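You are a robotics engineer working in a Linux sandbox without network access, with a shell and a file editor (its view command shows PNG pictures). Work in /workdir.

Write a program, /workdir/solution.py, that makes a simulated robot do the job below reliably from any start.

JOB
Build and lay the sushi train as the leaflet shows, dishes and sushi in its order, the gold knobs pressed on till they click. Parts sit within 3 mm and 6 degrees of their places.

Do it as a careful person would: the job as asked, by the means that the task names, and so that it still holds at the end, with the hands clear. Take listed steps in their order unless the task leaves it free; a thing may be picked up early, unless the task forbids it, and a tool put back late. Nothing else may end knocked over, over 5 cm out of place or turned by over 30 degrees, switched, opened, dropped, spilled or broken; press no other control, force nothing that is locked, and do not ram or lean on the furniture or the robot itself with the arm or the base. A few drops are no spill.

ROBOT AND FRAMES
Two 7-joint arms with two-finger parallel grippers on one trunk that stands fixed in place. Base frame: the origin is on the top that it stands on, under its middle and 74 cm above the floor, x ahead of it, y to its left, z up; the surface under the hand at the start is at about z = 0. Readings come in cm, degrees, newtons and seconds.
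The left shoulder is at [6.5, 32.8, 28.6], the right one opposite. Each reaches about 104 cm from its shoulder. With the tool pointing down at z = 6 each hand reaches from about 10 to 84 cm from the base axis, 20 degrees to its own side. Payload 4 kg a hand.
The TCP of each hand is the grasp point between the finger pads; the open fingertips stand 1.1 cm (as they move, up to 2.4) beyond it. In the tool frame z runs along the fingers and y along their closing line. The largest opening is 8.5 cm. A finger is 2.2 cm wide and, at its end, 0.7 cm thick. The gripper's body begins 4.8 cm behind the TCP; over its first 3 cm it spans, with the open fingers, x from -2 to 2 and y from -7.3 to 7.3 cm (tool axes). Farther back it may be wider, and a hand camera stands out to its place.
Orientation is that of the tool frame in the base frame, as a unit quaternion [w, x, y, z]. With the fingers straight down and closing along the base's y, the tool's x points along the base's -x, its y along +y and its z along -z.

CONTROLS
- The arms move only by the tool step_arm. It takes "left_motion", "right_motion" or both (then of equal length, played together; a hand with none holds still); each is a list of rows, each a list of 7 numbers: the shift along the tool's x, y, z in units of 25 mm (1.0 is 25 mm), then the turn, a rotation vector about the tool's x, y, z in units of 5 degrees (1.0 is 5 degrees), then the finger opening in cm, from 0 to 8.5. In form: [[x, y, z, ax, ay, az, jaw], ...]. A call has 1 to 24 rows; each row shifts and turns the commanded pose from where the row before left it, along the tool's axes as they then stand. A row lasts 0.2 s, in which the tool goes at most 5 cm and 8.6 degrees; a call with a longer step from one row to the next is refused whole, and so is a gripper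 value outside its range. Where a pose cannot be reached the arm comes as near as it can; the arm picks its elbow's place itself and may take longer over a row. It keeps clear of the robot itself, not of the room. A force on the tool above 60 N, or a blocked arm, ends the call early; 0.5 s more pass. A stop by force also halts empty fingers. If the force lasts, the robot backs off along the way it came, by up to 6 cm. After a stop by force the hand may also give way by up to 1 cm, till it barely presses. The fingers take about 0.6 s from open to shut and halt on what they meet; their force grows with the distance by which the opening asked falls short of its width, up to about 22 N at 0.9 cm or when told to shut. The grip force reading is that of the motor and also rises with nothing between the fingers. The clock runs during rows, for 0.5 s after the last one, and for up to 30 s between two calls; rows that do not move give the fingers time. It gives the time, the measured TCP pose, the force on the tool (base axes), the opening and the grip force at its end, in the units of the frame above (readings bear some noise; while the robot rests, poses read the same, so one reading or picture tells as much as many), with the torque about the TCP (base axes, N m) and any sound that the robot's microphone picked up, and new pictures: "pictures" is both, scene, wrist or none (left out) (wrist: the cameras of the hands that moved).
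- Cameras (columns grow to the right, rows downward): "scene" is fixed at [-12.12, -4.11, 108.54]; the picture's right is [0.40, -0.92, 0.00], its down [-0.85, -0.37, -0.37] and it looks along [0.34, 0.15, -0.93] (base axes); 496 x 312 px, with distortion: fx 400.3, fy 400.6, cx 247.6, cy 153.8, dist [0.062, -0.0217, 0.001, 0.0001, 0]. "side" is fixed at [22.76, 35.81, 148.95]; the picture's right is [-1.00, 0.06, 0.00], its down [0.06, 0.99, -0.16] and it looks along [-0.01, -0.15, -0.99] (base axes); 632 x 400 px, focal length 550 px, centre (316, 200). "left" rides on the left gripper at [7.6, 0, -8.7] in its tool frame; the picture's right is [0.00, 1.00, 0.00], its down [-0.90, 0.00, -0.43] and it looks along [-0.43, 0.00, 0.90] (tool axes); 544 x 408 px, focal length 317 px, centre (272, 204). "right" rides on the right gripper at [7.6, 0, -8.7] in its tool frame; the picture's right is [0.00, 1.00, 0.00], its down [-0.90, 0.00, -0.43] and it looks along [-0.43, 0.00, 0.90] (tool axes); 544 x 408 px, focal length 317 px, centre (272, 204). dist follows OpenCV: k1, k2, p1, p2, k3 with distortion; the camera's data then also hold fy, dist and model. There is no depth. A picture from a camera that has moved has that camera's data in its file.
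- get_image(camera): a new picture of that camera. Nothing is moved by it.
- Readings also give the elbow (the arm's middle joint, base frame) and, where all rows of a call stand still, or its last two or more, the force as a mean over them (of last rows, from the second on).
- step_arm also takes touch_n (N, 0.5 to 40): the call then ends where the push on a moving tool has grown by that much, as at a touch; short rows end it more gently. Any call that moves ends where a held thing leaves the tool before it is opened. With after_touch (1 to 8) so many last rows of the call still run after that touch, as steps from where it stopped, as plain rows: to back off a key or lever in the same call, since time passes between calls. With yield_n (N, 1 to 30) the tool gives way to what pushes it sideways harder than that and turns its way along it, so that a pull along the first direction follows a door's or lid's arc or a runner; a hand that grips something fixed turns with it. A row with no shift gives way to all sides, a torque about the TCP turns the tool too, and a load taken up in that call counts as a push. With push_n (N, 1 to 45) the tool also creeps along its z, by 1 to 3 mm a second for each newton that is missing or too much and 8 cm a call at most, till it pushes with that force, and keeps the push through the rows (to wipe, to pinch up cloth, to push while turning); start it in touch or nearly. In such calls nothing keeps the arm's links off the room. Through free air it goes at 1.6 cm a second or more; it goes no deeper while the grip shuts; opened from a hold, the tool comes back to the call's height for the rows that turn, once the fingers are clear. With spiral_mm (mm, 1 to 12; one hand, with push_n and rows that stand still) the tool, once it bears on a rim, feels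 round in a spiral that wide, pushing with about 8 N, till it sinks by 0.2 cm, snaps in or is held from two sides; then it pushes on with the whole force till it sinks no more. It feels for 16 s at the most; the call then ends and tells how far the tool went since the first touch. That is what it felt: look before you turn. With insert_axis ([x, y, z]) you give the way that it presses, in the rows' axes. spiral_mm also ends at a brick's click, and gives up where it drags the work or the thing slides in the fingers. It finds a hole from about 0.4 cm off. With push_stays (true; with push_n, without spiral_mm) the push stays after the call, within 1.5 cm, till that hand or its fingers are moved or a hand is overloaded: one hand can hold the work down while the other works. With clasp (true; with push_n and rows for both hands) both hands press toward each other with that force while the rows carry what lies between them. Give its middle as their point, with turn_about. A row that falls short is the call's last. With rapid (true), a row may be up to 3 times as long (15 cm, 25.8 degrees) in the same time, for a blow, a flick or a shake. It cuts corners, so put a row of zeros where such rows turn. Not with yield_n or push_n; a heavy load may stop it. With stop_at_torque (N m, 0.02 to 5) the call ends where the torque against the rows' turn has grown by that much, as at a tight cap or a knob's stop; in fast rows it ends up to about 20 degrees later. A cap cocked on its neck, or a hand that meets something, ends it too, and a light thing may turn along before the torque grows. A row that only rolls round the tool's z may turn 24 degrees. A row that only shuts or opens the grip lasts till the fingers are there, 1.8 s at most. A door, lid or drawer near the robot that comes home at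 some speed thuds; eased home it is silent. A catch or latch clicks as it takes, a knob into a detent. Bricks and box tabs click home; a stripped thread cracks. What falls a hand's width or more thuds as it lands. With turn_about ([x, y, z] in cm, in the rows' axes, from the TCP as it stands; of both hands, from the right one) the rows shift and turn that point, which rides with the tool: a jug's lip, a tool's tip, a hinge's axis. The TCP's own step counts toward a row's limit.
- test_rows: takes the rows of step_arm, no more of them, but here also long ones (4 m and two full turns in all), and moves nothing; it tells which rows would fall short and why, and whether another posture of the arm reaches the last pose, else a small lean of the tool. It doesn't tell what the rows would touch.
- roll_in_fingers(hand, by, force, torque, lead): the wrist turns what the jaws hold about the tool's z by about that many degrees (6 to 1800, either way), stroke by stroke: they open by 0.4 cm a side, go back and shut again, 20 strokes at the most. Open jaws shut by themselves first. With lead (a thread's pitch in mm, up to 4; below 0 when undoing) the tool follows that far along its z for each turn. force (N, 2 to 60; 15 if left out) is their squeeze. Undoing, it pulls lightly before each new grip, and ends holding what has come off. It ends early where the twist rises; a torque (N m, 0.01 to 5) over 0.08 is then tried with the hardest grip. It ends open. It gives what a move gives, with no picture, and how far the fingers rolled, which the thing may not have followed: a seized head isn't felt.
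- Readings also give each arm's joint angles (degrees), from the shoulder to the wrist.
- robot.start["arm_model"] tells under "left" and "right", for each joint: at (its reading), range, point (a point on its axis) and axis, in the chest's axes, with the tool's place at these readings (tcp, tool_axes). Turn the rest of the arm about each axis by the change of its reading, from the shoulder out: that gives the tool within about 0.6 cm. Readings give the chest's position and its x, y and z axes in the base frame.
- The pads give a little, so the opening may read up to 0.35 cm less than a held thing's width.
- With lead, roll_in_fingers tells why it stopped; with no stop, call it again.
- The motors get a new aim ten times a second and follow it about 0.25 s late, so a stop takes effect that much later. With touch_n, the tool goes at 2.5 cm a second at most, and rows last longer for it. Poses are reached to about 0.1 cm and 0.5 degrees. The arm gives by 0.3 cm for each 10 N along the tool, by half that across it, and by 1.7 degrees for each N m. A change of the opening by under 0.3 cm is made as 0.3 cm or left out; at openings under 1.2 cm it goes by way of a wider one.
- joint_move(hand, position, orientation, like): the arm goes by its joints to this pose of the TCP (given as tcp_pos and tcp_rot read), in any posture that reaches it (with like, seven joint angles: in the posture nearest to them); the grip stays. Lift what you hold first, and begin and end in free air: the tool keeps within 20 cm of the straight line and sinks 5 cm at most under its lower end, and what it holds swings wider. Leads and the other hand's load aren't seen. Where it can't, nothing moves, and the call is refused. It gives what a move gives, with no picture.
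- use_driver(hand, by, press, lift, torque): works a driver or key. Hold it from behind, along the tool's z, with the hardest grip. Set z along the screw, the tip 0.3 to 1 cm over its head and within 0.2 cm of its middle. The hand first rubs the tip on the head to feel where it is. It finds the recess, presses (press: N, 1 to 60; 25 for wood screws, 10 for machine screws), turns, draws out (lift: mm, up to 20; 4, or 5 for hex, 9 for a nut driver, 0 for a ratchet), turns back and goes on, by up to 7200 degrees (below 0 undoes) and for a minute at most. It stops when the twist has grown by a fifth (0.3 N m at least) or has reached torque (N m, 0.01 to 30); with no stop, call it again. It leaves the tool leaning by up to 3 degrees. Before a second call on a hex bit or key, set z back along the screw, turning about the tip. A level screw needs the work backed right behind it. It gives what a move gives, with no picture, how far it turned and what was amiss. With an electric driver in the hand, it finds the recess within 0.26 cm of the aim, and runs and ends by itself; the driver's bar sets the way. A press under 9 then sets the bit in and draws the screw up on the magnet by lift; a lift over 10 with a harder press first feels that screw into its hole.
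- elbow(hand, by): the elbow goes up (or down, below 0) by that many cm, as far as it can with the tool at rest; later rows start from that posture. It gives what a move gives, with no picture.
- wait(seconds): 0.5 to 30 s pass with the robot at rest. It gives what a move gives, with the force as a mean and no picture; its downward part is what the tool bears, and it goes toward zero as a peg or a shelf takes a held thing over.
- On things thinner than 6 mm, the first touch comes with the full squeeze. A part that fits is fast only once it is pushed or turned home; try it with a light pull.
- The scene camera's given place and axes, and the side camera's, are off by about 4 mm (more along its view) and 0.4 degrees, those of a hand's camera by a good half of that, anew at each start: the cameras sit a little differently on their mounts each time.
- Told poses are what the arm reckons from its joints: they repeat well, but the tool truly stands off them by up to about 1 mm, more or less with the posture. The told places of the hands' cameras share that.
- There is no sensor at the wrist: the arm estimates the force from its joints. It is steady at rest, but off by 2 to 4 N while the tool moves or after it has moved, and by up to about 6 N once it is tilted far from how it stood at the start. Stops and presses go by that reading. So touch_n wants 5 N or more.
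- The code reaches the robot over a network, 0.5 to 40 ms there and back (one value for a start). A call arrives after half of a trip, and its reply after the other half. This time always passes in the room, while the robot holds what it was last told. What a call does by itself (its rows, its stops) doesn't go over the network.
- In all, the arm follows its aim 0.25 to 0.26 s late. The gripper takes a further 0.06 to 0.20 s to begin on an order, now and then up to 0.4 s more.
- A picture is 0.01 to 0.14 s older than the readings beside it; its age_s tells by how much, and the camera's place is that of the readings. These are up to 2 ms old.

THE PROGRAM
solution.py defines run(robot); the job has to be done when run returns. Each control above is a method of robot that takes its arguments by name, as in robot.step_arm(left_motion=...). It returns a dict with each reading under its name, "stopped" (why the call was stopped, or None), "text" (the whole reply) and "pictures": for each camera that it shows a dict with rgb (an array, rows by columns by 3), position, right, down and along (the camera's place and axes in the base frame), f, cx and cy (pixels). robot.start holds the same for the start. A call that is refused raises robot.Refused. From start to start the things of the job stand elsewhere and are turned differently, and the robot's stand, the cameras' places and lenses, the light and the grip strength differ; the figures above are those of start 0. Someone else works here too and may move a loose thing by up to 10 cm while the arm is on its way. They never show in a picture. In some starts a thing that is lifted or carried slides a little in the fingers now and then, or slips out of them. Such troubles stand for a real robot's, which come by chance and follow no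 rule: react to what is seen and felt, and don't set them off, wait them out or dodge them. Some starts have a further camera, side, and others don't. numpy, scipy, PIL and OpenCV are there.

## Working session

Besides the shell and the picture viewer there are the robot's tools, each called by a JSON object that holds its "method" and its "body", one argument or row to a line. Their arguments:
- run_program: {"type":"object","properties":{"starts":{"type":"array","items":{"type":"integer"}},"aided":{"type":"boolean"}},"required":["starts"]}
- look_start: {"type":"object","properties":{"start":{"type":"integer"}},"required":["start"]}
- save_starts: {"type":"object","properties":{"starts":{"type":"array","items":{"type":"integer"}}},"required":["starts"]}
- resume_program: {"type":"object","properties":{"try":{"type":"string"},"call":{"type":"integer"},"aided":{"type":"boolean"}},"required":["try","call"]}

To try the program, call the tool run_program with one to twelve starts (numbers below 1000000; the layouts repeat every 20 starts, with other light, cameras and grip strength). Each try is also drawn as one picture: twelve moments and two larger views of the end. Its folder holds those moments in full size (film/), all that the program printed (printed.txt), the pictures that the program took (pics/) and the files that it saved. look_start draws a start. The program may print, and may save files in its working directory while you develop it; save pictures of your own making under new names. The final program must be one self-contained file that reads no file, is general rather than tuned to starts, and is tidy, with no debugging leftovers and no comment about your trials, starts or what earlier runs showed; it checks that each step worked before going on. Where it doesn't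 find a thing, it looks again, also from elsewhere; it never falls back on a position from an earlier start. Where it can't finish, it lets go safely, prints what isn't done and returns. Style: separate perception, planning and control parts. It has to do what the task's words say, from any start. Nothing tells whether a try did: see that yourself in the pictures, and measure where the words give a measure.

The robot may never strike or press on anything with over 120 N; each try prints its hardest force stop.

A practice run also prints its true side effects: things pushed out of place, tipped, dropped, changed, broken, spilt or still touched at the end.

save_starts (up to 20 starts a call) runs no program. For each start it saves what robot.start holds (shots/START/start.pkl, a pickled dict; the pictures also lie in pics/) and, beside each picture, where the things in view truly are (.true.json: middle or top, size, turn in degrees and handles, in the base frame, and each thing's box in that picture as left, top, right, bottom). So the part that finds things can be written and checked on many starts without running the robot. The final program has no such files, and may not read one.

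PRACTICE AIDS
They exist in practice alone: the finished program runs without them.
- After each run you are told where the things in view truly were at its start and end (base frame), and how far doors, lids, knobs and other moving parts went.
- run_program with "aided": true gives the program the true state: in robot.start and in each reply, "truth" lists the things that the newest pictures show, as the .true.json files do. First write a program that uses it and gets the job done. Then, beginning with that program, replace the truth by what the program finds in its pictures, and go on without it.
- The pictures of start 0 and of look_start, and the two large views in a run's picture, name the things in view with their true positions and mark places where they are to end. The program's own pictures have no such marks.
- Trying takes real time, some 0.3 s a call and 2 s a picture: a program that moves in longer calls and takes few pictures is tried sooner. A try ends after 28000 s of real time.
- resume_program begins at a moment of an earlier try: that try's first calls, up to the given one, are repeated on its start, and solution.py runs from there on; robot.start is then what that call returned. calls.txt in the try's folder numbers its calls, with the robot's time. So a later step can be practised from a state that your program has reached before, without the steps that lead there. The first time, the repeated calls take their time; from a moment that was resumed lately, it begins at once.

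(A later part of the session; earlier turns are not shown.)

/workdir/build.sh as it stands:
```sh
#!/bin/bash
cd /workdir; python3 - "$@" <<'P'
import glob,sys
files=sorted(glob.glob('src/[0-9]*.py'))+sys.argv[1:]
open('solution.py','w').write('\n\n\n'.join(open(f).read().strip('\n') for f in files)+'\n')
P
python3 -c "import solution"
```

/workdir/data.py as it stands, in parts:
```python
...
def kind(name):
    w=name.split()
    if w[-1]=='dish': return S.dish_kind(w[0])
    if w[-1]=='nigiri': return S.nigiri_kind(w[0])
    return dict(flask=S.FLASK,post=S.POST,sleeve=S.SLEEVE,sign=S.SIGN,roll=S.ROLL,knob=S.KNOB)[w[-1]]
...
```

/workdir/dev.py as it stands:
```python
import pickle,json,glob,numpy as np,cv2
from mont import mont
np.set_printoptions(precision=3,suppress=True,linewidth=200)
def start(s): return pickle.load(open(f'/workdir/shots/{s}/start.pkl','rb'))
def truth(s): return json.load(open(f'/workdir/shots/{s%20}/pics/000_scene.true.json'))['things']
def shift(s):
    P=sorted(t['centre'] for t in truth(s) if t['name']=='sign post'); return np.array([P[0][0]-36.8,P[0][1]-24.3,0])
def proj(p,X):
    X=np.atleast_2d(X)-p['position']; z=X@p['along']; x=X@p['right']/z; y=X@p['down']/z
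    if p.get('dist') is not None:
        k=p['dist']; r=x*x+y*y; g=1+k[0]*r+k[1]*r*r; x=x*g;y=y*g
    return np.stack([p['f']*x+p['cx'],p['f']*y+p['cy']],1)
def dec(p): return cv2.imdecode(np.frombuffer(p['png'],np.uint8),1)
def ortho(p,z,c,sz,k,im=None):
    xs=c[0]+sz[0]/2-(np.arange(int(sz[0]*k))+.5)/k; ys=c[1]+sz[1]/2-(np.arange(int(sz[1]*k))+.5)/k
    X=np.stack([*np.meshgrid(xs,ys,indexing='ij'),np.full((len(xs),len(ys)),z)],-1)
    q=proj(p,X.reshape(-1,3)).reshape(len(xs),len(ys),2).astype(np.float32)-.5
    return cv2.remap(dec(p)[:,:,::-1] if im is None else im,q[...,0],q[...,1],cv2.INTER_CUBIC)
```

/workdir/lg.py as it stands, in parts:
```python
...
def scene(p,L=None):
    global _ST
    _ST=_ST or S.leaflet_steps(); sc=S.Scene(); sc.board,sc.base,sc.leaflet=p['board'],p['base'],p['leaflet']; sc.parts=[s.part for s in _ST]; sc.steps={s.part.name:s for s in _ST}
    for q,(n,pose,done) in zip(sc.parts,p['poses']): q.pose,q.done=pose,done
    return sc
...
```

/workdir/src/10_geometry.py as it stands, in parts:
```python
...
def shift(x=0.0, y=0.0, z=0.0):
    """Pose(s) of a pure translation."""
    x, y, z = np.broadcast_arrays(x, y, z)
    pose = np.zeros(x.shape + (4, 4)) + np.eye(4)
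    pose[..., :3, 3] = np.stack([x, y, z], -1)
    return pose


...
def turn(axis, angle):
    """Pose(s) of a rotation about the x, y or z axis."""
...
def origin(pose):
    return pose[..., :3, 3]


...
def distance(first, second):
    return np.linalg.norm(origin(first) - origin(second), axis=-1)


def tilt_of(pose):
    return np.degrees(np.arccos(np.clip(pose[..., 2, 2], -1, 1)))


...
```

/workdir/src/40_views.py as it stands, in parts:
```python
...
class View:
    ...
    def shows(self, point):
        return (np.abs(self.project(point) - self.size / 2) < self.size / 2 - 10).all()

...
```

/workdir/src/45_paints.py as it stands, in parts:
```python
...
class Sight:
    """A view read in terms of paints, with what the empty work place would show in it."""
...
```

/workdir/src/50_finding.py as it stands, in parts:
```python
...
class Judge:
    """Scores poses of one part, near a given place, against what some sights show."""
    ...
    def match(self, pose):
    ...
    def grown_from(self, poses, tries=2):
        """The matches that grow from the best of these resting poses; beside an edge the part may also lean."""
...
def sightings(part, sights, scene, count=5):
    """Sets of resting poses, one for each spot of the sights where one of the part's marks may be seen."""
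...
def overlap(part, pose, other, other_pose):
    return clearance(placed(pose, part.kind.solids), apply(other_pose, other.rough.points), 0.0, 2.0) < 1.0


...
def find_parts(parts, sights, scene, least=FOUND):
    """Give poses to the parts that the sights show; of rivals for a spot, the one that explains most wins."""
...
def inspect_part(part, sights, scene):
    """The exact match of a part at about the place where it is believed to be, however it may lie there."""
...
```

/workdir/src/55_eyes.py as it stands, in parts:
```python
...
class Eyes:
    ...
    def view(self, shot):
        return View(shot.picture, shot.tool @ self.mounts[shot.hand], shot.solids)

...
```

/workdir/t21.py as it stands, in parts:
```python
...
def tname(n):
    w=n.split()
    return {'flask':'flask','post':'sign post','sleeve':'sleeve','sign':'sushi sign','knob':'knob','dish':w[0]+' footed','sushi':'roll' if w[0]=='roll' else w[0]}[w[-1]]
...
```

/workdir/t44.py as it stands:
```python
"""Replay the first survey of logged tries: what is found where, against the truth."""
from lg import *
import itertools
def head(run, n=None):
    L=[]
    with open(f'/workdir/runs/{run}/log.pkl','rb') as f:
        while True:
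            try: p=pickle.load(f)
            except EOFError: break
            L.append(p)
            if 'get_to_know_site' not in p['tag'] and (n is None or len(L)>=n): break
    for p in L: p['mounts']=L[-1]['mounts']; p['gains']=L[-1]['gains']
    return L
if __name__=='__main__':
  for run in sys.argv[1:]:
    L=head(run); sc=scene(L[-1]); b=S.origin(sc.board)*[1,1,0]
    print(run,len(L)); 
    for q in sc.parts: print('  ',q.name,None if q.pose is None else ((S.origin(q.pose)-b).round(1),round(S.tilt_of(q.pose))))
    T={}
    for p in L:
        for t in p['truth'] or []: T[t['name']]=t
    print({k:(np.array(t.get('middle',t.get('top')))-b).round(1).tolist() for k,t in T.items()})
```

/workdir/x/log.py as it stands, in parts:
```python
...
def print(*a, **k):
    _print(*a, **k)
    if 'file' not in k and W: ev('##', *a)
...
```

{"method": "run_program", "body": {
  "starts": [200,201,202,203,205,206,207,208,209,210,211,217],
  "aided": true
}}

```text
start 200: the program ran to its end; ended at 190 s after 71 calls; force stops 0; side effects: none; picture: runs/034_start200/film.png
truly, at the start (base frame, cm): mini soy flask middle [22.0, 12.5, 3.5], turned 50.0 degrees; sign post middle [36.8, 40.5, 7.1], turned -90.0 degrees; red post sleeve middle [40.2, 43.0, 3.2], turned 179.0 degrees; sign post middle [36.8, 34.3, 7.1], turned -90.0 degrees; red post sleeve middle [33.7, 44.8, 3.2], turned 67.0 degrees; slip-on sushi sign middle [46.1, 43.0, 4.0], turned -104.0 degrees; red footed dish middle [31.9, -26.0, 2.4], turned 104.0 degrees; egg nigiri middle [38.8, -21.7, 2.5], turned -145.0 degrees; blue footed dish middle [17.5, -0.4, 1.1], turned -70.0 degrees; carrot nigiri middle [46.7, -7.0, 2.5], turned 169.0 degrees; white footed dish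 middle [37.8, -14.7, 2.4], turned -131.0 degrees; seaweed roll middle [48.4, -28.8, 2.5], turned -65.0 degrees; green footed dish middle [24.3, -14.0, 2.4], turned -7.0 degrees; beetroot nigiri middle [43.9, -16.0, 2.5], turned -13.0 degrees; black footed dish middle [18.1, -18.9, 1.7], turned -149.0 degrees; cucumber nigiri middle [43.5, -28.9, 2.5], turned 76.0 degrees
truly, at the end (base frame, cm): mini soy flask middle [22.0, 12.5, 3.5], turned 50.0 degrees; sign post middle [36.8, 40.5, 7.1], turned -90.0 degrees; red post sleeve middle [40.2, 43.0, 3.2], turned 179.0 degrees; sign post middle [36.8, 34.3, 7.1], turned -90.0 degrees; red post sleeve middle [33.7, 44.8, 3.2], turned 67.0 degrees; slip-on sushi sign middle [46.1, 43.0, 4.0], turned -104.0 degrees; red footed dish middle [31.9, -26.0, 2.4], turned 104.0 degrees; egg nigiri middle [38.8, -21.7, 2.5], turned -145.0 degrees; blue footed dish middle [17.5, -0.4, 1.1], turned -70.0 degrees; carrot nigiri middle [46.7, -7.0, 2.5], turned 169.0 degrees; white footed dish middle [37.8, -14.7, 2.4], turned -131.0 degrees; seaweed roll middle [48.4, -28.8, 2.5], turned -65.0 degrees; green footed dish middle [24.3, -14.0, 2.4], turned -7.0 degrees; beetroot nigiri middle [43.9, -16.0, 2.5], turned -13.0 degrees; black footed dish middle [18.1, -18.9, 1.7], turned -149.0 degrees; cucumber nigiri middle [43.5, -28.9, 2.5], turned 76.0 degrees

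start 201: the program ran to its end; ended at 193 s after 75 calls; force stops 0; side effects: none; picture: runs/034_start201/film.png
truly, at the start (base frame, cm): mini soy flask middle [21.4, 15.2, 3.5], turned 28.0 degrees; sign post middle [36.8, 30.5, 7.1], turned -90.0 degrees; red post sleeve middle [40.8, 26.5, 3.2], turned -115.0 degrees; sign post middle [36.8, 24.3, 7.1], turned -90.0 degrees; red post sleeve middle [29.6, 26.3, 3.2], turned -25.0 degrees; slip-on sushi sign middle [45.5, 29.0, 4.0], turned 82.0 degrees; red footed dish middle [46.1, -35.2, 2.4], turned 52.0 degrees; egg nigiri middle [43.8, -28.8, 2.5], turned 42.0 degrees; blue footed dish middle [21.1, -29.8, 2.4], turned -14.0 degrees; carrot nigiri middle [28.7, -26.3, 2.5], turned -110.0 degrees; white footed dish middle [45.2, -7.4, 2.4], turned 113.0 degrees; seaweed roll middle [43.6, -40.8, 2.5], turned 165.0 degrees; green footed dish middle [18.1, -21.0, 1.7], turned 16.0 degrees; beetroot nigiri middle [44.5, -21.3, 2.5], turned -87.0 degrees; black footed dish middle [19.2, -44.3, 1.1], turned -27.0 degrees; cucumber nigiri middle [37.2, -44.7, 0.8], turned 136.0 degrees
truly, at the end (base frame, cm): mini soy flask middle [21.4, 15.2, 3.5], turned 28.0 degrees; sign post middle [36.8, 30.5, 7.1], turned -90.0 degrees; red post sleeve middle [40.8, 26.5, 3.2], turned -115.0 degrees; sign post middle [36.8, 24.3, 7.1], turned -90.0 degrees; red post sleeve middle [29.6, 26.3, 3.2], turned -25.0 degrees; slip-on sushi sign middle [45.5, 29.0, 4.0], turned 82.0 degrees; red footed dish middle [46.1, -35.2, 2.4], turned 52.0 degrees; egg nigiri middle [43.8, -28.8, 2.5], turned 42.0 degrees; blue footed dish middle [21.1, -29.8, 2.4], turned -14.0 degrees; carrot nigiri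 middle [28.7, -26.3, 2.5], turned -110.0 degrees; white footed dish middle [45.2, -7.4, 2.4], turned 113.0 degrees; seaweed roll middle [43.6, -40.8, 2.5], turned 165.0 degrees; green footed dish middle [18.1, -21.0, 1.7], turned 16.0 degrees; beetroot nigiri middle [44.5, -21.3, 2.5], turned -87.0 degrees; black footed dish middle [19.2, -44.3, 1.1], turned -27.0 degrees; cucumber nigiri middle [37.2, -44.7, 0.8], turned 136.0 degrees

start 202: the program ran to its end; ended at 184 s after 70 calls; force stops 0; side effects: none; picture: runs/034_start202/film.png
truly, at the start (base frame, cm): mini soy flask middle [20.9, 9.4, 3.5], turned -149.0 degrees; sign post middle [36.8, 40.5, 7.1], turned -90.0 degrees; red post sleeve middle [41.7, 42.1, 3.2], turned 32.0 degrees; sign post middle [36.8, 34.3, 7.1], turned -90.0 degrees; red post sleeve middle [34.6, 46.6, 0.9], turned 0.0 degrees; slip-on sushi sign middle [50.0, 33.5, 3.8], turned 5.0 degrees; red footed dish middle [46.9, -33.7, 1.7], turned -7.0 degrees; egg nigiri middle [36.3, -25.0, 2.5], turned -164.0 degrees; blue footed dish middle [17.5, -29.4, 1.1], turned 25.0 degrees; carrot nigiri middle [41.2, -15.9, 2.5], turned 86.0 degrees; white footed dish middle [45.0, -3.0, 2.4], turned -152.0 degrees; seaweed roll middle [35.9, -19.8, 2.5], turned 44.0 degrees; green footed dish middle [25.6, -13.6, 2.4], turned 10.0 degrees; beetroot nigiri middle [47.4, 6.9, 2.5], turned 55.0 degrees; black footed dish middle [19.2, -4.4, 2.4], turned 15.0 degrees; cucumber nigiri middle [45.5, -18.6, 2.5], turned -124.0 degrees
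truly, at the end (base frame, cm): mini soy flask middle [20.9, 9.4, 3.5], turned -149.0 degrees; sign post middle [36.8, 40.5, 7.1], turned -90.0 degrees; red post sleeve middle [41.7, 42.1, 3.2], turned 32.0 degrees; sign post middle [36.8, 34.3, 7.1], turned -90.0 degrees; red post sleeve middle [34.6, 46.6, 0.9], turned 0.0 degrees; slip-on sushi sign middle [50.0, 33.5, 3.8], turned 5.0 degrees; red footed dish middle [46.9, -33.7, 1.7], turned -7.0 degrees; egg nigiri middle [36.3, -25.0, 2.5], turned -164.0 degrees; blue footed dish middle [17.5, -29.4, 1.1], turned 25.0 degrees; carrot nigiri middle [41.2, -15.9, 2.5], turned 86.0 degrees; white footed dish middle [45.0, -3.0, 2.4], turned -152.0 degrees; seaweed roll middle [35.9, -19.8, 2.5], turned 44.0 degrees; green footed dish middle [25.6, -13.6, 2.4], turned 10.0 degrees; beetroot nigiri middle [47.4, 6.9, 2.5], turned 55.0 degrees; black footed dish middle [19.2, -4.4, 2.4], turned 15.0 degrees; cucumber nigiri middle [45.5, -18.6, 2.5], turned -124.0 degrees

start 203: the program ran to its end; ended at 186 s after 72 calls; force stops 0; side effects: none; picture: runs/034_start203/film.png
truly, at the start (base frame, cm): sign post middle [36.8, 30.5, 7.1], turned -90.0 degrees; sign post middle [36.8, 24.3, 7.1], turned -90.0 degrees; red post sleeve middle [36.2, 38.7, 0.9], turned 171.0 degrees; slip-on sushi sign middle [48.3, 24.3, 4.0], turned -153.0 degrees; red footed dish middle [45.7, -39.5, 2.4], turned -102.0 degrees; egg nigiri middle [44.3, -32.1, 2.5], turned -15.0 degrees; blue footed dish middle [20.9, -36.9, 2.4], turned 156.0 degrees; carrot nigiri middle [49.8, -11.0, 0.6], turned 91.0 degrees; white footed dish middle [32.8, -24.5, 2.4], turned -90.0 degrees; seaweed roll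 middle [50.7, -31.7, 0.9], turned -92.0 degrees; green footed dish middle [22.1, -19.4, 2.4], turned 179.0 degrees; beetroot nigiri middle [44.3, -18.1, 2.5], turned -68.0 degrees; black footed dish middle [19.3, -42.8, 2.4], turned 100.0 degrees; cucumber nigiri middle [42.7, -29.0, 2.5], turned 8.0 degrees; gold post knob middle [32.3, 17.5, 2.8], turned -90.0 degrees; gold post knob middle [46.3, 3.5, 2.8], turned -36.0 degrees
truly, at the end (base frame, cm): sign post middle [36.8, 30.5, 7.1], turned -90.0 degrees; red post sleeve middle [31.1, 36.1, 1.5], turned 169.0 degrees; sign post middle [36.8, 24.3, 7.1], turned -90.0 degrees; red post sleeve middle [36.2, 38.7, 0.9], turned 171.0 degrees; slip-on sushi sign middle [48.3, 24.3, 4.0], turned -153.0 degrees; red footed dish middle [45.7, -39.5, 2.4], turned -102.0 degrees; egg nigiri middle [44.3, -32.1, 2.5], turned -15.0 degrees; blue footed dish middle [20.9, -36.9, 2.4], turned 156.0 degrees; carrot nigiri middle [49.8, -11.0, 0.6], turned 91.0 degrees; white footed dish middle [32.8, -24.5, 2.4], turned -90.0 degrees; seaweed roll middle [50.7, -31.7, 0.9], turned -92.0 degrees; green footed dish middle [22.1, -19.4, 2.4], turned 179.0 degrees; beetroot nigiri middle [44.3, -18.1, 2.5], turned -68.0 degrees; black footed dish middle [19.3, -42.8, 2.4], turned 100.0 degrees; cucumber nigiri middle [42.7, -29.0, 2.5], turned 8.0 degrees; gold post knob middle [32.3, 17.5, 2.8], turned -90.0 degrees

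start 205: the program ran to its end; ended at 186 s after 73 calls; force stops 0; side effects: none; picture: runs/034_start205/film.png
truly, at the start (base frame, cm): mini soy flask middle [18.6, 27.3, 3.5], turned -132.0 degrees; sign post middle [31.8, 30.5, 7.1], turned -90.0 degrees; red post sleeve middle [26.8, 34.1, 3.2], turned -75.0 degrees; sign post middle [31.8, 24.3, 7.1], turned -90.0 degrees; red post sleeve middle [34.0, 20.3, 3.2], turned -90.0 degrees; slip-on sushi sign middle [39.8, 33.6, 4.0], turned -49.0 degrees; red footed dish middle [40.1, -37.2, 2.4], turned -70.0 degrees; egg nigiri middle [38.0, -43.9, 0.8], turned 8.0 degrees; blue footed dish middle [14.2, -22.4, 2.4], turned 175.0 degrees; carrot nigiri middle [40.9, -26.4, 2.5], turned -110.0 degrees; white footed dish middle [40.2, -9.1, 2.4], turned -65.0 degrees; seaweed roll middle [41.7, -42.3, 2.5], turned 129.0 degrees; green footed dish middle [14.5, -31.1, 2.4], turned 54.0 degrees; beetroot nigiri middle [28.2, -25.1, 2.5], turned -54.0 degrees; black footed dish middle [17.2, -14.4, 2.4], turned -91.0 degrees; cucumber nigiri middle [31.9, -40.5, 2.5], turned 0.0 degrees
truly, at the end (base frame, cm): mini soy flask middle [18.6, 27.3, 3.5], turned -132.0 degrees; sign post middle [31.8, 30.5, 7.1], turned -90.0 degrees; red post sleeve middle [26.8, 34.1, 3.2], turned -75.0 degrees; sign post middle [31.8, 24.3, 7.1], turned -90.0 degrees; red post sleeve middle [34.0, 20.3, 3.2], turned -90.0 degrees; slip-on sushi sign middle [39.8, 33.6, 4.0], turned -49.0 degrees; red footed dish middle [40.1, -37.2, 2.4], turned -70.0 degrees; egg nigiri middle [38.0, -43.9, 0.8], turned 8.0 degrees; blue footed dish middle [14.2, -22.4, 2.4], turned 175.0 degrees; carrot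 nigiri middle [40.9, -26.4, 2.5], turned -110.0 degrees; white footed dish middle [40.2, -9.1, 2.4], turned -65.0 degrees; seaweed roll middle [41.7, -42.3, 2.5], turned 129.0 degrees; green footed dish middle [14.5, -31.1, 2.4], turned 54.0 degrees; beetroot nigiri middle [28.2, -25.1, 2.5], turned -54.0 degrees; black footed dish middle [17.2, -14.4, 2.4], turned -91.0 degrees; cucumber nigiri middle [31.9, -40.5, 2.5], turned 0.0 degrees

start 206: the program ran to its end; ended at 186 s after 74 calls; force stops 0; side effects: none; picture: runs/034_start206/film.png
truly, at the start (base frame, cm): mini soy flask middle [28.7, 20.5, 3.5], turned -112.0 degrees; sign post middle [36.8, 25.5, 7.1], turned -90.0 degrees; red post sleeve middle [33.7, 16.1, 3.2], turned -113.0 degrees; sign post middle [36.8, 19.3, 7.1], turned -90.0 degrees; red post sleeve middle [33.7, 20.1, 3.2], turned 37.0 degrees; slip-on sushi sign middle [47.2, 21.0, 4.0], turned -132.0 degrees; red footed dish middle [46.8, -38.4, 2.4], turned 60.0 degrees; egg nigiri middle [47.5, -45.4, 2.5], turned -53.0 degrees; blue footed dish middle [19.0, -30.9, 2.4], turned 139.0 degrees; carrot nigiri middle [46.1, -20.0, 2.5], turned 154.0 degrees; white footed dish middle [33.1, -31.2, 2.4], turned 21.0 degrees; seaweed roll middle [41.6, -43.8, 2.5], turned -4.0 degrees; green footed dish middle [23.5, -46.0, 2.4], turned -4.0 degrees; beetroot nigiri middle [45.6, -7.7, 2.5], turned 151.0 degrees; black footed dish middle [18.1, -22.9, 1.7], turned -81.0 degrees; cucumber nigiri middle [30.2, -46.4, 2.5], turned 163.0 degrees
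truly, at the end (base frame, cm): mini soy flask middle [28.7, 20.5, 3.5], turned -112.0 degrees; sign post middle [36.8, 25.5, 7.1], turned -90.0 degrees; red post sleeve middle [33.7, 16.1, 3.2], turned -113.0 degrees; sign post middle [36.8, 19.3, 7.1], turned -90.0 degrees; red post sleeve middle [33.7, 20.1, 3.2], turned 37.0 degrees; slip-on sushi sign middle [47.2, 21.0, 4.0], turned -132.0 degrees; red footed dish middle [46.8, -38.4, 2.4], turned 60.0 degrees; egg nigiri middle [47.5, -45.4, 2.5], turned -53.0 degrees; blue footed dish middle [19.0, -30.9, 2.4], turned 139.0 degrees; carrot nigiri middle [46.1, -20.0, 2.5], turned 154.0 degrees; white footed dish middle [33.1, -31.2, 2.4], turned 21.0 degrees; seaweed roll middle [41.6, -43.8, 2.5], turned -4.0 degrees; green footed dish middle [23.5, -46.0, 2.4], turned -4.0 degrees; beetroot nigiri middle [45.6, -7.7, 2.5], turned 151.0 degrees; black footed dish middle [18.1, -22.9, 1.7], turned -81.0 degrees; cucumber nigiri middle [30.2, -46.4, 2.5], turned 163.0 degrees

start 207: the program ran to its end; ended at 190 s after 72 calls; force stops 0; side effects: none; picture: runs/034_start207/film.png
truly, at the start (base frame, cm): mini soy flask middle [17.7, -4.4, 1.8], turned -116.0 degrees; sign post middle [36.8, 30.5, 7.1], turned -90.0 degrees; red post sleeve middle [32.1, 25.5, 3.2], turned -74.0 degrees; sign post middle [36.8, 24.3, 7.1], turned -90.0 degrees; red post sleeve middle [30.5, 36.7, 1.5], turned -41.0 degrees; slip-on sushi sign middle [47.2, 27.6, 4.0], turned 49.0 degrees; red footed dish middle [49.5, -33.4, 1.7], turned -67.0 degrees; egg nigiri middle [29.5, -40.9, 2.5], turned 114.0 degrees; blue footed dish middle [22.7, 8.4, 2.4], turned -179.0 degrees; carrot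 nigiri middle [45.5, -1.3, 2.5], turned 168.0 degrees; white footed dish middle [44.9, -11.3, 2.4], turned -170.0 degrees; seaweed roll middle [42.7, -40.5, 2.5], turned -96.0 degrees; green footed dish middle [18.1, -42.9, 1.7], turned 32.0 degrees; beetroot nigiri middle [36.0, -25.8, 2.5], turned 31.0 degrees; black footed dish middle [21.5, -21.2, 2.4], turned -118.0 degrees; cucumber nigiri middle [41.6, -31.5, 2.5], turned -30.0 degrees
truly, at the end (base frame, cm): mini soy flask middle [17.7, -4.4, 1.8], turned -116.0 degrees; sign post middle [36.8, 30.5, 7.1], turned -90.0 degrees; red post sleeve middle [32.1, 25.5, 3.2], turned -74.0 degrees; sign post middle [36.8, 24.3, 7.1], turned -90.0 degrees; red post sleeve middle [30.5, 36.7, 1.5], turned -41.0 degrees; slip-on sushi sign middle [47.2, 27.6, 4.0], turned 49.0 degrees; red footed dish middle [49.5, -33.4, 1.7], turned -67.0 degrees; egg nigiri middle [29.5, -40.9, 2.5], turned 114.0 degrees; blue footed dish middle [22.7, 8.4, 2.4], turned -179.0 degrees; carrot nigiri middle [45.5, -1.3, 2.5], turned 168.0 degrees; white footed dish middle [44.9, -11.3, 2.4], turned -170.0 degrees; seaweed roll middle [42.7, -40.5, 2.5], turned -96.0 degrees; green footed dish middle [18.1, -42.9, 1.7], turned 32.0 degrees; beetroot nigiri middle [36.0, -25.8, 2.5], turned 31.0 degrees; black footed dish middle [21.5, -21.2, 2.4], turned -118.0 degrees; cucumber nigiri middle [41.6, -31.5, 2.5], turned -30.0 degrees

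start 208: the program ran to its end; ended at 182 s after 69 calls; force stops 0; side effects: none; picture: runs/034_start208/film.png
truly, at the start (base frame, cm): mini soy flask middle [9.1, 11.1, 1.8], turned 13.0 degrees; sign post middle [36.8, 30.5, 7.1], turned -90.0 degrees; red post sleeve middle [47.5, 19.1, 3.2], turned 81.0 degrees; sign post middle [36.8, 24.3, 7.1], turned -90.0 degrees; red post sleeve middle [41.0, 27.2, 3.2], turned -167.0 degrees; slip-on sushi sign middle [46.0, 34.2, 4.0], turned -77.0 degrees; red footed dish middle [45.1, -39.6, 2.4], turned -73.0 degrees; egg nigiri middle [32.0, -35.8, 2.5], turned -174.0 degrees; blue footed dish middle [20.0, -40.8, 2.4], turned 97.0 degrees; carrot nigiri middle [46.4, -20.4, 2.5], turned -162.0 degrees; white footed dish middle [36.8, -24.0, 2.4], turned -30.0 degrees; seaweed roll middle [47.6, -29.1, 2.5], turned -51.0 degrees; green footed dish middle [22.3, -20.6, 2.4], turned 91.0 degrees; beetroot nigiri middle [45.2, -24.5, 2.5], turned -55.0 degrees; black footed dish middle [28.3, -25.1, 2.4], turned 51.0 degrees; cucumber nigiri middle [43.3, -28.9, 2.5], turned -99.0 degrees
truly, at the end (base frame, cm): mini soy flask middle [9.1, 11.1, 1.8], turned 13.0 degrees; sign post middle [36.8, 30.5, 7.1], turned -90.0 degrees; red post sleeve middle [47.5, 19.1, 3.2], turned 81.0 degrees; sign post middle [36.8, 24.3, 7.1], turned -90.0 degrees; red post sleeve middle [41.0, 27.2, 3.2], turned -167.0 degrees; slip-on sushi sign middle [46.0, 34.2, 4.0], turned -77.0 degrees; red footed dish middle [45.1, -39.6, 2.4], turned -73.0 degrees; egg nigiri middle [32.0, -35.8, 2.5], turned -174.0 degrees; blue footed dish middle [20.0, -40.8, 2.4], turned 97.0 degrees; carrot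 nigiri middle [46.4, -20.4, 2.5], turned -162.0 degrees; white footed dish middle [36.8, -24.0, 2.4], turned -30.0 degrees; seaweed roll middle [47.6, -29.1, 2.5], turned -51.0 degrees; green footed dish middle [22.3, -20.6, 2.4], turned 91.0 degrees; beetroot nigiri middle [45.2, -24.5, 2.5], turned -55.0 degrees; black footed dish middle [28.3, -25.1, 2.4], turned 51.0 degrees; cucumber nigiri middle [43.3, -28.9, 2.5], turned -99.0 degrees

start 209: the program ran to its end; ended at 203 s after 76 calls; force stops 0; side effects: none; picture: runs/034_start209/film.png
truly, at the start (base frame, cm): mini soy flask middle [17.7, 23.8, 1.8], turned 26.0 degrees; sign post middle [36.8, 45.5, 7.1], turned -90.0 degrees; red post sleeve middle [48.5, 45.0, 3.2], turned 84.0 degrees; sign post middle [36.8, 39.3, 7.1], turned -90.0 degrees; red post sleeve middle [33.8, 38.6, 3.2], turned -63.0 degrees; slip-on sushi sign middle [44.3, 38.5, 4.0], turned -90.0 degrees; red footed dish middle [38.4, -14.3, 2.4], turned 30.0 degrees; egg nigiri middle [33.7, -26.9, 2.5], turned -25.0 degrees; blue footed dish middle [21.6, -16.5, 2.4], turned -4.0 degrees; carrot nigiri middle [46.2, -9.2, 2.5], turned 95.0 degrees; white footed dish middle [32.8, -9.5, 2.4], turned -90.0 degrees; seaweed roll middle [44.3, -24.8, 2.5], turned 79.0 degrees; green footed dish middle [18.1, -9.6, 1.7], turned -93.0 degrees; beetroot nigiri middle [46.0, 4.9, 2.5], turned -35.0 degrees; black footed dish middle [26.6, -16.1, 2.4], turned -90.0 degrees; cucumber nigiri middle [36.0, -21.7, 2.5], turned 99.0 degrees
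truly, at the end (base frame, cm): mini soy flask middle [17.7, 23.8, 1.8], turned 26.0 degrees; sign post middle [36.8, 45.5, 7.1], turned -90.0 degrees; red post sleeve middle [48.5, 45.0, 3.2], turned 84.0 degrees; sign post middle [36.8, 39.3, 7.1], turned -90.0 degrees; red post sleeve middle [33.8, 38.6, 3.2], turned -63.0 degrees; slip-on sushi sign middle [44.3, 38.5, 4.0], turned -90.0 degrees; red footed dish middle [38.4, -14.3, 2.4], turned 30.0 degrees; egg nigiri middle [33.7, -26.9, 2.5], turned -25.0 degrees; blue footed dish middle [21.6, -16.5, 2.4], turned -4.0 degrees; carrot nigiri middle [46.2, -9.2, 2.5], turned 95.0 degrees; white footed dish middle [32.8, -9.5, 2.4], turned -90.0 degrees; seaweed roll middle [44.3, -24.8, 2.5], turned 79.0 degrees; green footed dish middle [18.1, -9.6, 1.7], turned -93.0 degrees; beetroot nigiri middle [46.0, 4.9, 2.5], turned -35.0 degrees; black footed dish middle [26.6, -16.1, 2.4], turned -90.0 degrees; cucumber nigiri middle [36.0, -21.7, 2.5], turned 99.0 degrees

start 210: the program ran to its end; ended at 181 s after 71 calls; force stops 0; side effects: none; picture: runs/034_start210/film.png
truly, at the start (base frame, cm): mini soy flask middle [25.2, 36.5, 1.8], turned -20.0 degrees; sign post middle [36.8, 30.5, 7.1], turned -90.0 degrees; red post sleeve middle [35.4, 34.9, 3.2], turned -25.0 degrees; sign post middle [36.8, 24.3, 7.1], turned -90.0 degrees; red post sleeve middle [49.9, 24.5, 1.5], turned 44.0 degrees; slip-on sushi sign middle [42.3, 36.4, 3.8], turned 72.0 degrees; red footed dish middle [49.5, -29.8, 1.7], turned 105.0 degrees; egg nigiri middle [39.1, -44.3, 0.8], turned 81.0 degrees; blue footed dish middle [20.5, -37.3, 2.4], turned 53.0 degrees; carrot nigiri middle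 [46.7, -2.6, 2.5], turned -24.0 degrees; white footed dish middle [45.9, -7.9, 2.4], turned 102.0 degrees; seaweed roll middle [38.5, -35.3, 2.5], turned -105.0 degrees; green footed dish middle [19.4, -18.9, 2.4], turned 1.0 degrees; beetroot nigiri middle [47.4, -23.1, 2.5], turned 30.0 degrees; black footed dish middle [17.5, -27.1, 1.1], turned -65.0 degrees; cucumber nigiri middle [41.8, -33.2, 2.5], turned 76.0 degrees
truly, at the end (base frame, cm): mini soy flask middle [25.2, 36.5, 1.8], turned -20.0 degrees; sign post middle [36.8, 30.5, 7.1], turned -90.0 degrees; red post sleeve middle [35.4, 34.9, 3.2], turned -25.0 degrees; sign post middle [36.8, 24.3, 7.1], turned -90.0 degrees; red post sleeve middle [49.9, 24.5, 1.5], turned 44.0 degrees; slip-on sushi sign middle [42.3, 36.4, 3.8], turned 72.0 degrees; red footed dish middle [49.5, -29.8, 1.7], turned 105.0 degrees; egg nigiri middle [39.1, -44.3, 0.8], turned 81.0 degrees; blue footed dish middle [20.5, -37.3, 2.4], turned 53.0 degrees; carrot nigiri middle [46.7, -2.6, 2.5], turned -24.0 degrees; white footed dish middle [45.9, -7.9, 2.4], turned 102.0 degrees; seaweed roll middle [38.5, -35.3, 2.5], turned -105.0 degrees; beetroot nigiri middle [47.4, -23.1, 2.5], turned 30.0 degrees; black footed dish middle [17.5, -27.1, 1.1], turned -65.0 degrees; cucumber nigiri middle [41.8, -33.2, 2.5], turned 76.0 degrees; gold post knob middle [33.7, 18.8, 2.8], turned 41.0 degrees

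start 211: the program ran to its end; ended at 189 s after 72 calls; force stops 0; side effects: none; picture: runs/034_start211/film.png
truly, at the start (base frame, cm): mini soy flask middle [22.7, 11.0, 3.5], turned -142.0 degrees; sign post middle [36.8, 30.5, 7.1], turned -90.0 degrees; red post sleeve middle [30.3, 30.5, 3.2], turned -90.0 degrees; sign post middle [36.8, 24.3, 7.1], turned -90.0 degrees; red post sleeve middle [34.3, 37.4, 0.9], turned -28.0 degrees; slip-on sushi sign middle [48.4, 29.8, 4.0], turned -39.0 degrees; red footed dish middle [48.3, -39.6, 2.4], turned -42.0 degrees; egg nigiri middle [38.6, -32.2, 2.5], turned -53.0 degrees; blue footed dish middle [24.7, -43.9, 1.6], turned 174.0 degrees; carrot nigiri middle [35.0, -24.0, 2.5], turned 42.0 degrees; white footed dish middle [45.2, -24.0, 2.4], turned 124.0 degrees; seaweed roll middle [37.0, -41.4, 2.5], turned 75.0 degrees; green footed dish middle [20.7, -37.1, 2.4], turned 26.0 degrees; beetroot nigiri middle [46.5, -5.6, 2.5], turned 167.0 degrees; black footed dish middle [21.4, -7.5, 2.4], turned -62.0 degrees; cucumber nigiri middle [41.7, -44.9, 0.6], turned 1.0 degrees
truly, at the end (base frame, cm): mini soy flask middle [22.7, 11.0, 3.5], turned -142.0 degrees; sign post middle [36.8, 30.5, 7.1], turned -90.0 degrees; red post sleeve middle [30.3, 30.5, 3.2], turned -90.0 degrees; sign post middle [36.8, 24.3, 7.1], turned -90.0 degrees; red post sleeve middle [34.3, 37.4, 0.9], turned -28.0 degrees; slip-on sushi sign middle [48.4, 29.8, 4.0], turned -39.0 degrees; red footed dish middle [48.3, -39.6, 2.4], turned -42.0 degrees; egg nigiri middle [38.6, -32.2, 2.5], turned -53.0 degrees; blue footed dish middle [24.7, -43.9, 1.6], turned 174.0 degrees; carrot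 nigiri middle [35.0, -24.0, 2.5], turned 42.0 degrees; white footed dish middle [45.2, -24.0, 2.4], turned 124.0 degrees; seaweed roll middle [37.0, -41.4, 2.5], turned 75.0 degrees; green footed dish middle [20.7, -37.1, 2.4], turned 26.0 degrees; beetroot nigiri middle [46.5, -5.6, 2.5], turned 167.0 degrees; black footed dish middle [21.4, -7.5, 2.4], turned -62.0 degrees; cucumber nigiri middle [41.7, -44.9, 0.6], turned 1.0 degrees

start 217: the program ran to its end; ended at 217 s after 76 calls; force stops 0; side effects: none; picture: runs/034_start217/film.png
truly, at the start (base frame, cm): mini soy flask middle [11.9, 20.0, 1.8], turned 149.0 degrees; sign post middle [31.8, 35.5, 7.1], turned -90.0 degrees; red post sleeve middle [25.5, 38.9, 3.2], turned 29.0 degrees; sign post middle [31.8, 29.3, 7.1], turned -90.0 degrees; red post sleeve middle [28.8, 42.8, 0.9], turned -166.0 degrees; slip-on sushi sign middle [25.1, 32.6, 4.0], turned -180.0 degrees; red footed dish middle [39.8, -33.8, 2.4], turned -18.0 degrees; egg nigiri middle [26.8, -39.2, 0.6], turned 1.0 degrees; blue footed dish middle [15.0, -35.5, 2.4], turned 142.0 degrees; carrot nigiri middle [42.4, 3.9, 2.5], turned -82.0 degrees; white footed dish middle [41.6, -20.2, 2.4], turned 51.0 degrees; seaweed roll middle [45.9, -26.7, 0.9], turned -90.0 degrees; green footed dish middle [19.2, -28.2, 2.4], turned 154.0 degrees; beetroot nigiri middle [38.8, -4.5, 2.5], turned 172.0 degrees; black footed dish middle [13.1, -14.9, 1.7], turned -58.0 degrees; cucumber nigiri middle [41.2, -39.5, 0.8], turned 156.0 degrees
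truly, at the end (base frame, cm): mini soy flask middle [11.9, 20.0, 1.8], turned 149.0 degrees; sign post middle [31.8, 35.5, 7.1], turned -90.0 degrees; red post sleeve middle [25.5, 38.9, 3.2], turned 29.0 degrees; sign post middle [31.8, 29.3, 7.1], turned -90.0 degrees; red post sleeve middle [28.8, 42.8, 0.9], turned -166.0 degrees; slip-on sushi sign middle [25.1, 32.6, 4.0], turned -180.0 degrees; red footed dish middle [39.8, -33.8, 2.4], turned -18.0 degrees; egg nigiri middle [26.8, -39.2, 0.6], turned 1.0 degrees; blue footed dish middle [15.0, -35.5, 2.4], turned 142.0 degrees; carrot nigiri middle [42.4, 3.9, 2.5], turned -82.0 degrees; white footed dish middle [41.6, -20.2, 2.4], turned 51.0 degrees; seaweed roll middle [45.9, -26.7, 0.9], turned -90.0 degrees; green footed dish middle [19.2, -28.2, 2.4], turned 154.0 degrees; beetroot nigiri middle [38.8, -4.5, 2.5], turned 172.0 degrees; black footed dish middle [13.1, -14.9, 1.7], turned -58.0 degrees; cucumber nigiri middle [41.2, -39.5, 0.8], turned 156.0 degrees
```

```bash
cd /workdir && export OMP_NUM_THREADS=1 OPENBLAS_NUM_THREADS=1; cat > t47.py <<'E'
"""First-survey finding on logged tries, against the truth. args: [surveys=1] runs..."""
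from t44 import *
from t21 import tname
from multiprocessing import Pool
import os
RUNS=[os.path.basename(d) for r in ('014','030','033','034','035','036','037','038','039') for d in sorted(glob.glob(f'runs/{r}_start*')) if os.path.exists(d+'/events.txt')]
def cached(run):
    f=f'/tmp/head_{run}.pkl'
    if not os.path.exists(f):
        L=head(run,40 if run.startswith('034') else None); pickle.dump(L,open(f,'wb'))
    return pickle.load(open(f,'rb'))
def truths(W):
    T=[]
    for p in W:
        for t in p['truth'] or []:
            if not any(t['name']==u['name'] and np.linalg.norm(np.array(t['centre'])-u['centre'])<.5 for u in T): T.append(t)
    return T
def load(run,surveys=1):
    L=cached(run); W=[p for p in L if 'get_to_know_site' in p['tag']]; sc=scene(L[len(W)]); T=truths(L[:len(W)+1] if not run.startswith('034') else L)
    if surveys>1: W=W+[p for p in L if p['tag']==['survey']][:8*(surveys-1)]
    return sc,[S.Sight(view(p),p['gains'][p['hand']],sc) for p in W],T
def nearest(T,p,pose):
    return min((t for t in T if tname(p.name) in t['name']),key=lambda t:np.linalg.norm(t['centre']-S.origin(pose)),default=None)
def one(a):
    run,surveys=a; sc,SS,T=load(run,surveys); t0=time.time(); out=[]; Q=[]
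    for p in sc.parts: p.pose=None; p.done=p.inspected=False
    S.find_parts(sc.parts,SS,sc); t0=time.time()-t0
    for p in sc.parts:
        if p.pose is None: out.append(p.name+' NONE'); continue
        q=S.Judge(p,SS,sc,S.origin(p.pose)).match(p.pose).quality; t=nearest(T,p,p.pose)
        if t is None: continue
        d=np.linalg.norm(S.origin(p.pose)-t['centre'])
        if d>1.5 and not (p.kind is S.KNOB and sum('knob' in u['name'] for u in T)<2): out.append(f"{p.name} WRONG q{q:.2f} {(S.origin(p.pose)-S.origin(sc.board)).round(0)}")
        else: Q.append((p.kind.name,q))
    return run,t0,out,Q
if __name__=='__main__':
    cv2.setNumThreads(0); A=sys.argv[1:]; n=int(A.pop(0)) if A and len(A[0])==1 else 1
    runs=[r for r in RUNS if not A or any(r.startswith(a) for a in A)]; import collections; D=collections.defaultdict(list); ts=[]
    with Pool(2) as P:
        for run,t,out,Q in P.imap(one,[(r,n) for r in runs]):
            ts.append(t)
            if out: print(run,'; '.join(out),flush=True)
            for k,q in Q: D[k].append(q)
    print(len(runs),'runs, cpu',np.mean(ts).round(1),{k:np.percentile(v,[0,5,50]).round(2).tolist() for k,v in D.items()})
E
./build.sh; time python3 t47.py
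```

```text
033_start105 soy flask WRONG q0.50 [ 13. -38.   4.]; roll sushi WRONG q0.51 [-11.  31.   2.]
033_start117 soy flask WRONG q0.39 [ 2. 31.  3.]; sign NONE
034_start201 roll sushi WRONG q0.57 [13. 33.  3.]
034_start203 soy flask WRONG q0.40 [-17.  11.   2.]
40 runs, cpu 5.8 {'flask': [0.3, 0.32, 0.61], 'post': [0.26, 0.34, 0.46], 'sleeve': [0.63, 0.69, 0.8], 'sign': [0.5, 0.52, 0.68], 'knob': [0.68, 0.69, 0.77], 'dish': [0.57, 0.64, 0.89], 'nigiri': [0.54, 0.66, 0.78], 'roll': [0.49, 0.51, 0.6]}
real	2m19.474s
user	4m18.047s
sys	0m1.034s
```

```bash
cd /workdir && export OMP_NUM_THREADS=1 OPENBLAS_NUM_THREADS=1; cat > t48.py <<'E'
from t47 import *
run=sys.argv[1]; sc,SS,T=load(run); b=S.origin(sc.board)*[1,1,0]
for t in T:
    if any(tname(n) in t['name'] for n in sys.argv[2:]): print('true',t['name'],(t['centre']-b).round(1),t['tilt'])
for n in sys.argv[2:]: sc.steps[n].part.pose=None
for n in sys.argv[2:]:
    part=sc.steps[n].part
    for poses in S.sightings(part,SS,sc):
        places=S.origin(poses); c=(places.min(0)+places.max(0))/2
        J=S.Judge(part,SS,sc,c,1.5+np.abs(places-c).max())
        m=max(J.grown_from(poses),key=S.merit)
        if m.quality>.05: print(n,(S.origin(m.pose)-b).round(1),round(S.tilt_of(m.pose)),'q %.2f merit %.0f area %.0f'%m[1:])
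E
python3 t48.py 034_start201 'roll sushi' sign; python3 t48.py 034_start203 'soy flask'; python3 lg.py 034_start203 6 7 8 9
```

```text
true slip-on sushi sign [11.6 33.1  4. ] 0
true seaweed roll [  9.7 -36.7   2.5] 0
roll sushi [  9.7 -36.7   2.4] 0 q 0.54 merit 246 area 332
roll sushi [12.7 33.4  2.5] 180 q 0.70 merit 634 area 884
roll sushi [12.7 33.2  2.6] 90 q 0.67 merit 671 area 929
roll sushi [13.5 37.5  2.8] 119 q 0.56 merit 274 area 462
roll sushi [12.1 27.9  2.6] 90 q 0.53 merit 446 area 760
roll sushi [12.2 29.4  2.6] 90 q 0.60 merit 589 area 903
sign [11.9 32.9  4. ] 0 q 0.72 merit 5178 area 7037
sign [12.  33.   4.2] 6 q 0.65 merit 5110 area 8478
sign [11.9 33.1  4.2] 4 q 0.71 merit 5241 area 7943
sign [11.8 33.1  4. ] 0 q 0.79 merit 5557 area 6941
sign [11.8 33.1  4. ] 0 q 0.80 merit 5615 area 6919
sign [11.7 33.1  4. ] 0 q 0.79 merit 5563 area 6892
sign [11.8 33.1  4. ] 0 q 0.79 merit 5570 area 6939
true mini soy flask [-17.4  26.3   1. ] 90
soy flask [-17.2  17.2   1.8] 0 q 0.40 merit 942 area 2255
soy flask [-17.2  17.2   1.8] 0 q 0.40 merit 941 area 2255
soy flask [-17.1  14.9   1.8] 0 q 0.30 merit 937 area 3039
soy flask [-17.1  10.7   1.8] 0 q 0.40 merit 1214 area 2913
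soy flask [-17.    8.    1.8] 0 q 0.36 merit 1082 area 2856
```

View /workdir/v/m.png

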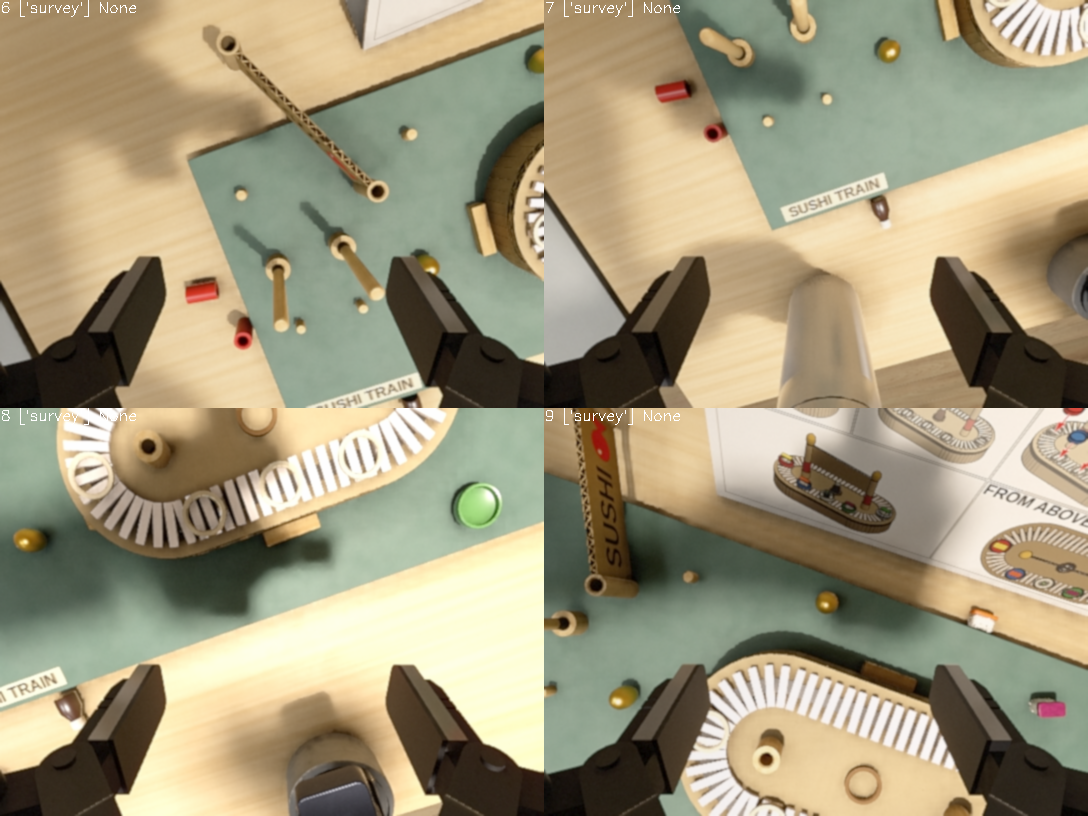

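```bash
cd /workdir && export OMP_NUM_THREADS=1 OPENBLAS_NUM_THREADS=1; grep -n "def tones_of" -A14 src/*.py | cut -d- -f3- | head -20; grep -n "class View" -A32 src/40_views.py; cat > t49.py <<'E'
"""Margins: for each part (others in place), quality of the true match and of the best false one."""
from t47 import *
import collections
def true_scene(run,sc,SS,T):
    f=f'/tmp/poses_{run}.pkl'
    if not os.path.exists(f):
        used=[]
        for p in sc.parts:
            t=nearest(T,p,p.pose if p.pose is not None else sc.board)
            if t is not None and p.kind is not S.KNOB and (p.pose is None or np.linalg.norm(S.origin(p.pose)-t['centre'])>1.5):
                p.pose=S.shift(*t['centre'])@S.turn('z',t['yaw'])@S.turn('x',t['tilt']); p.redo=True
        for p in sc.parts:
            if getattr(p,'redo',0) and p.kind is not S.SIGN:
                p.redo=False; near=[s for s in SS if s.view.shows(S.origin(p.pose))]; m=S.inspect_part(p,near,sc); p.pose=m.pose
        pickle.dump([p.pose for p in sc.parts],open(f,'wb'))
    for p,P in zip(sc.parts,pickle.load(open(f,'rb'))): p.pose=P; p.done=p.inspected=False
def matches(part,SS,sc):
    for poses in S.sightings(part,SS,sc):
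        places=S.origin(poses); c=(places.min(0)+places.max(0))/2
        yield max(S.Judge(part,SS,sc,c,1.5+np.abs(places-c).max()).grown_from(poses),key=S.merit)
def one(a):
    run,n=a; sc,SS,T=load(run,n); true_scene(run,sc,SS,T); R=[]
    for p in sc.parts:
        if p.kind is S.POST or p.pose is None: continue
        P,p.pose=p.pose,None; M=list(matches(p,SS,sc)); p.pose=P
        good=max([m for m in M if S.distance(m.pose,P)<1.5],key=S.merit,default=None); bad=max([m for m in M if not S.overlap(p,P,p,m.pose)],key=lambda m:m.quality,default=None)
        R.append((run,p.name,p.kind.name,good.quality if good else -1,bad.quality if bad else -1,bad and (S.origin(bad.pose)-S.origin(sc.board)).round(0),bad and round(S.tilt_of(bad.pose))))
    return R
if __name__=='__main__':
    cv2.setNumThreads(0); A=sys.argv[1:]; n=int(A.pop(0)) if A and len(A[0])==1 else 1
    runs=[r for r in RUNS if not A or any(r.startswith(a) for a in A)]
    with Pool(2) as P: R=sum(P.map(one,[(r,n) for r in runs],1),[])
    for k in dict.fromkeys(r[2] for r in R):
        v=np.array([r[3:5] for r in R if r[2]==k]); print(f'{k:7} true',np.percentile(v[:,0],[0,5,50]).round(2),'false',np.percentile(v[:,1],[50,95,100]).round(2))
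    for r in sorted(R,key=lambda r:r[3]-r[4])[:12]: print(r[0],r[1],'%.2f %.2f'%r[3:5],*r[5:])
E
time python3 t49.py
```

```text
src/40_views.py:20:def tones_of(image):
    """Each pixel's log brightness, and its log red and log blue over its green."""
    red, green, blue = np.moveaxis(np.log(image + np.float32(0.03)), -1, 0)
    return np.stack([(red + green + blue) / 3, red - green, blue - green], -1)


def told_camera(picture):
    axes = np.stack([picture['right'], picture['down'], picture['along']], 1)
    return shift(*picture['position']) @ spin(Rotation.from_matrix(axes).as_rotvec(degrees=True))


class View:
    """A picture, the pose of its camera and the pieces of the robot that may be in the way."""

    def __init__(self, picture, camera, robot_solids=()):
31:class View:
32-    """A picture, the pose of its camera and the pieces of the robot that may be in the way."""
33-
34-    def __init__(self, picture, camera, robot_solids=()):
35-        self.camera, self.robot_solids = camera, list(robot_solids)
36-        self.focal, self.centre = picture['f'], np.array([picture['cx'], picture['cy']])
37-        self.image = cv2.GaussianBlur(picture['rgb'].astype(np.float32) / 255, (0, 0), 0.7)
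38-        self.size = np.array(self.image.shape[1::-1])
39-
40-    @cached_property
41-    def layers(self):
42-        """Brightness, blue, and the two colour tones."""
43-        return np.dstack([self.image.mean(-1), self.image[..., 2], tones_of(self.image)[..., 1:]])
44-
45-    def depth_of(self, points):
46-        return (points - origin(self.camera)) @ self.camera[:3, 2]
47-
48-    def project(self, points):
49-        local = (points - origin(self.camera)) @ self.camera[:3, :3]
50-        return self.centre + self.focal * local[..., :2] / np.maximum(local[..., 2:], 0.5)
51-
52-    def shows(self, point):
53-        return (np.abs(self.project(point) - self.size / 2) < self.size / 2 - 10).all()
54-
55-    def rays(self, pixels):
56-        slopes = (pixels - self.centre) / self.focal
57-        return np.concatenate([slopes, np.ones_like(slopes[..., :1])], -1) @ self.camera[:3, :3].T
58-
59-    def on_level(self, pixels, height):
60-        """The points at a height that the pixels show."""
61-        rays = self.rays(pixels)
62-        return origin(self.camera) + rays * ((height - self.camera[2, 3]) / np.minimum(rays[..., 2], -0.02))[..., None]
63-
flask   true [-1.    0.3   0.59] false [0.   0.31 0.44]
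sleeve  true [0.63 0.69 0.81] false [-1.  0.  0.]
sign    true [0.5  0.51 0.68] false [0.   0.21 0.46]
knob    true [0.61 0.69 0.78] false [-1.    0.23  0.43]
dish    true [-0.38  0.63  0.89] false [-1.    0.18  0.81]
nigiri  true [0.54 0.66 0.78] false [0.   0.32 0.4 ]
roll    true [0.49 0.51 0.6 ] false [0.16 0.48 0.62]
034_start203 soy flask -1.00 0.40 [-17.  17.   2.] 0
034_start201 roll sushi 0.54 0.62 [13. 33.  3.] 90
034_start208 soy flask 0.37 0.31 [ 26. -11.   1.] 101
034_start203 white dish 0.89 0.81 [-18.   0.   1.] 0
014_start21 roll sushi 0.50 0.41 [13. 34.  3.] 90
014_start29 roll sushi 0.60 0.51 [11. 32.  3.] 90
014_start37 soy flask 0.33 0.20 [-16.  33.   1.] 101
033_start117 soy flask 0.35 0.19 [-17.  32.   2.] 0
034_start209 roll sushi 0.58 0.43 [11. 33.  3.] 90
034_start208 sign 0.63 0.46 [ 32. -11.   2.] 0
033_start114 roll sushi 0.61 0.43 [12. 29.  3.] 90
034_start200 roll sushi 0.64 0.44 [13. 36.  3.] 90
real	2m7.195s
user	3m49.949s
sys	0m0.491s
```

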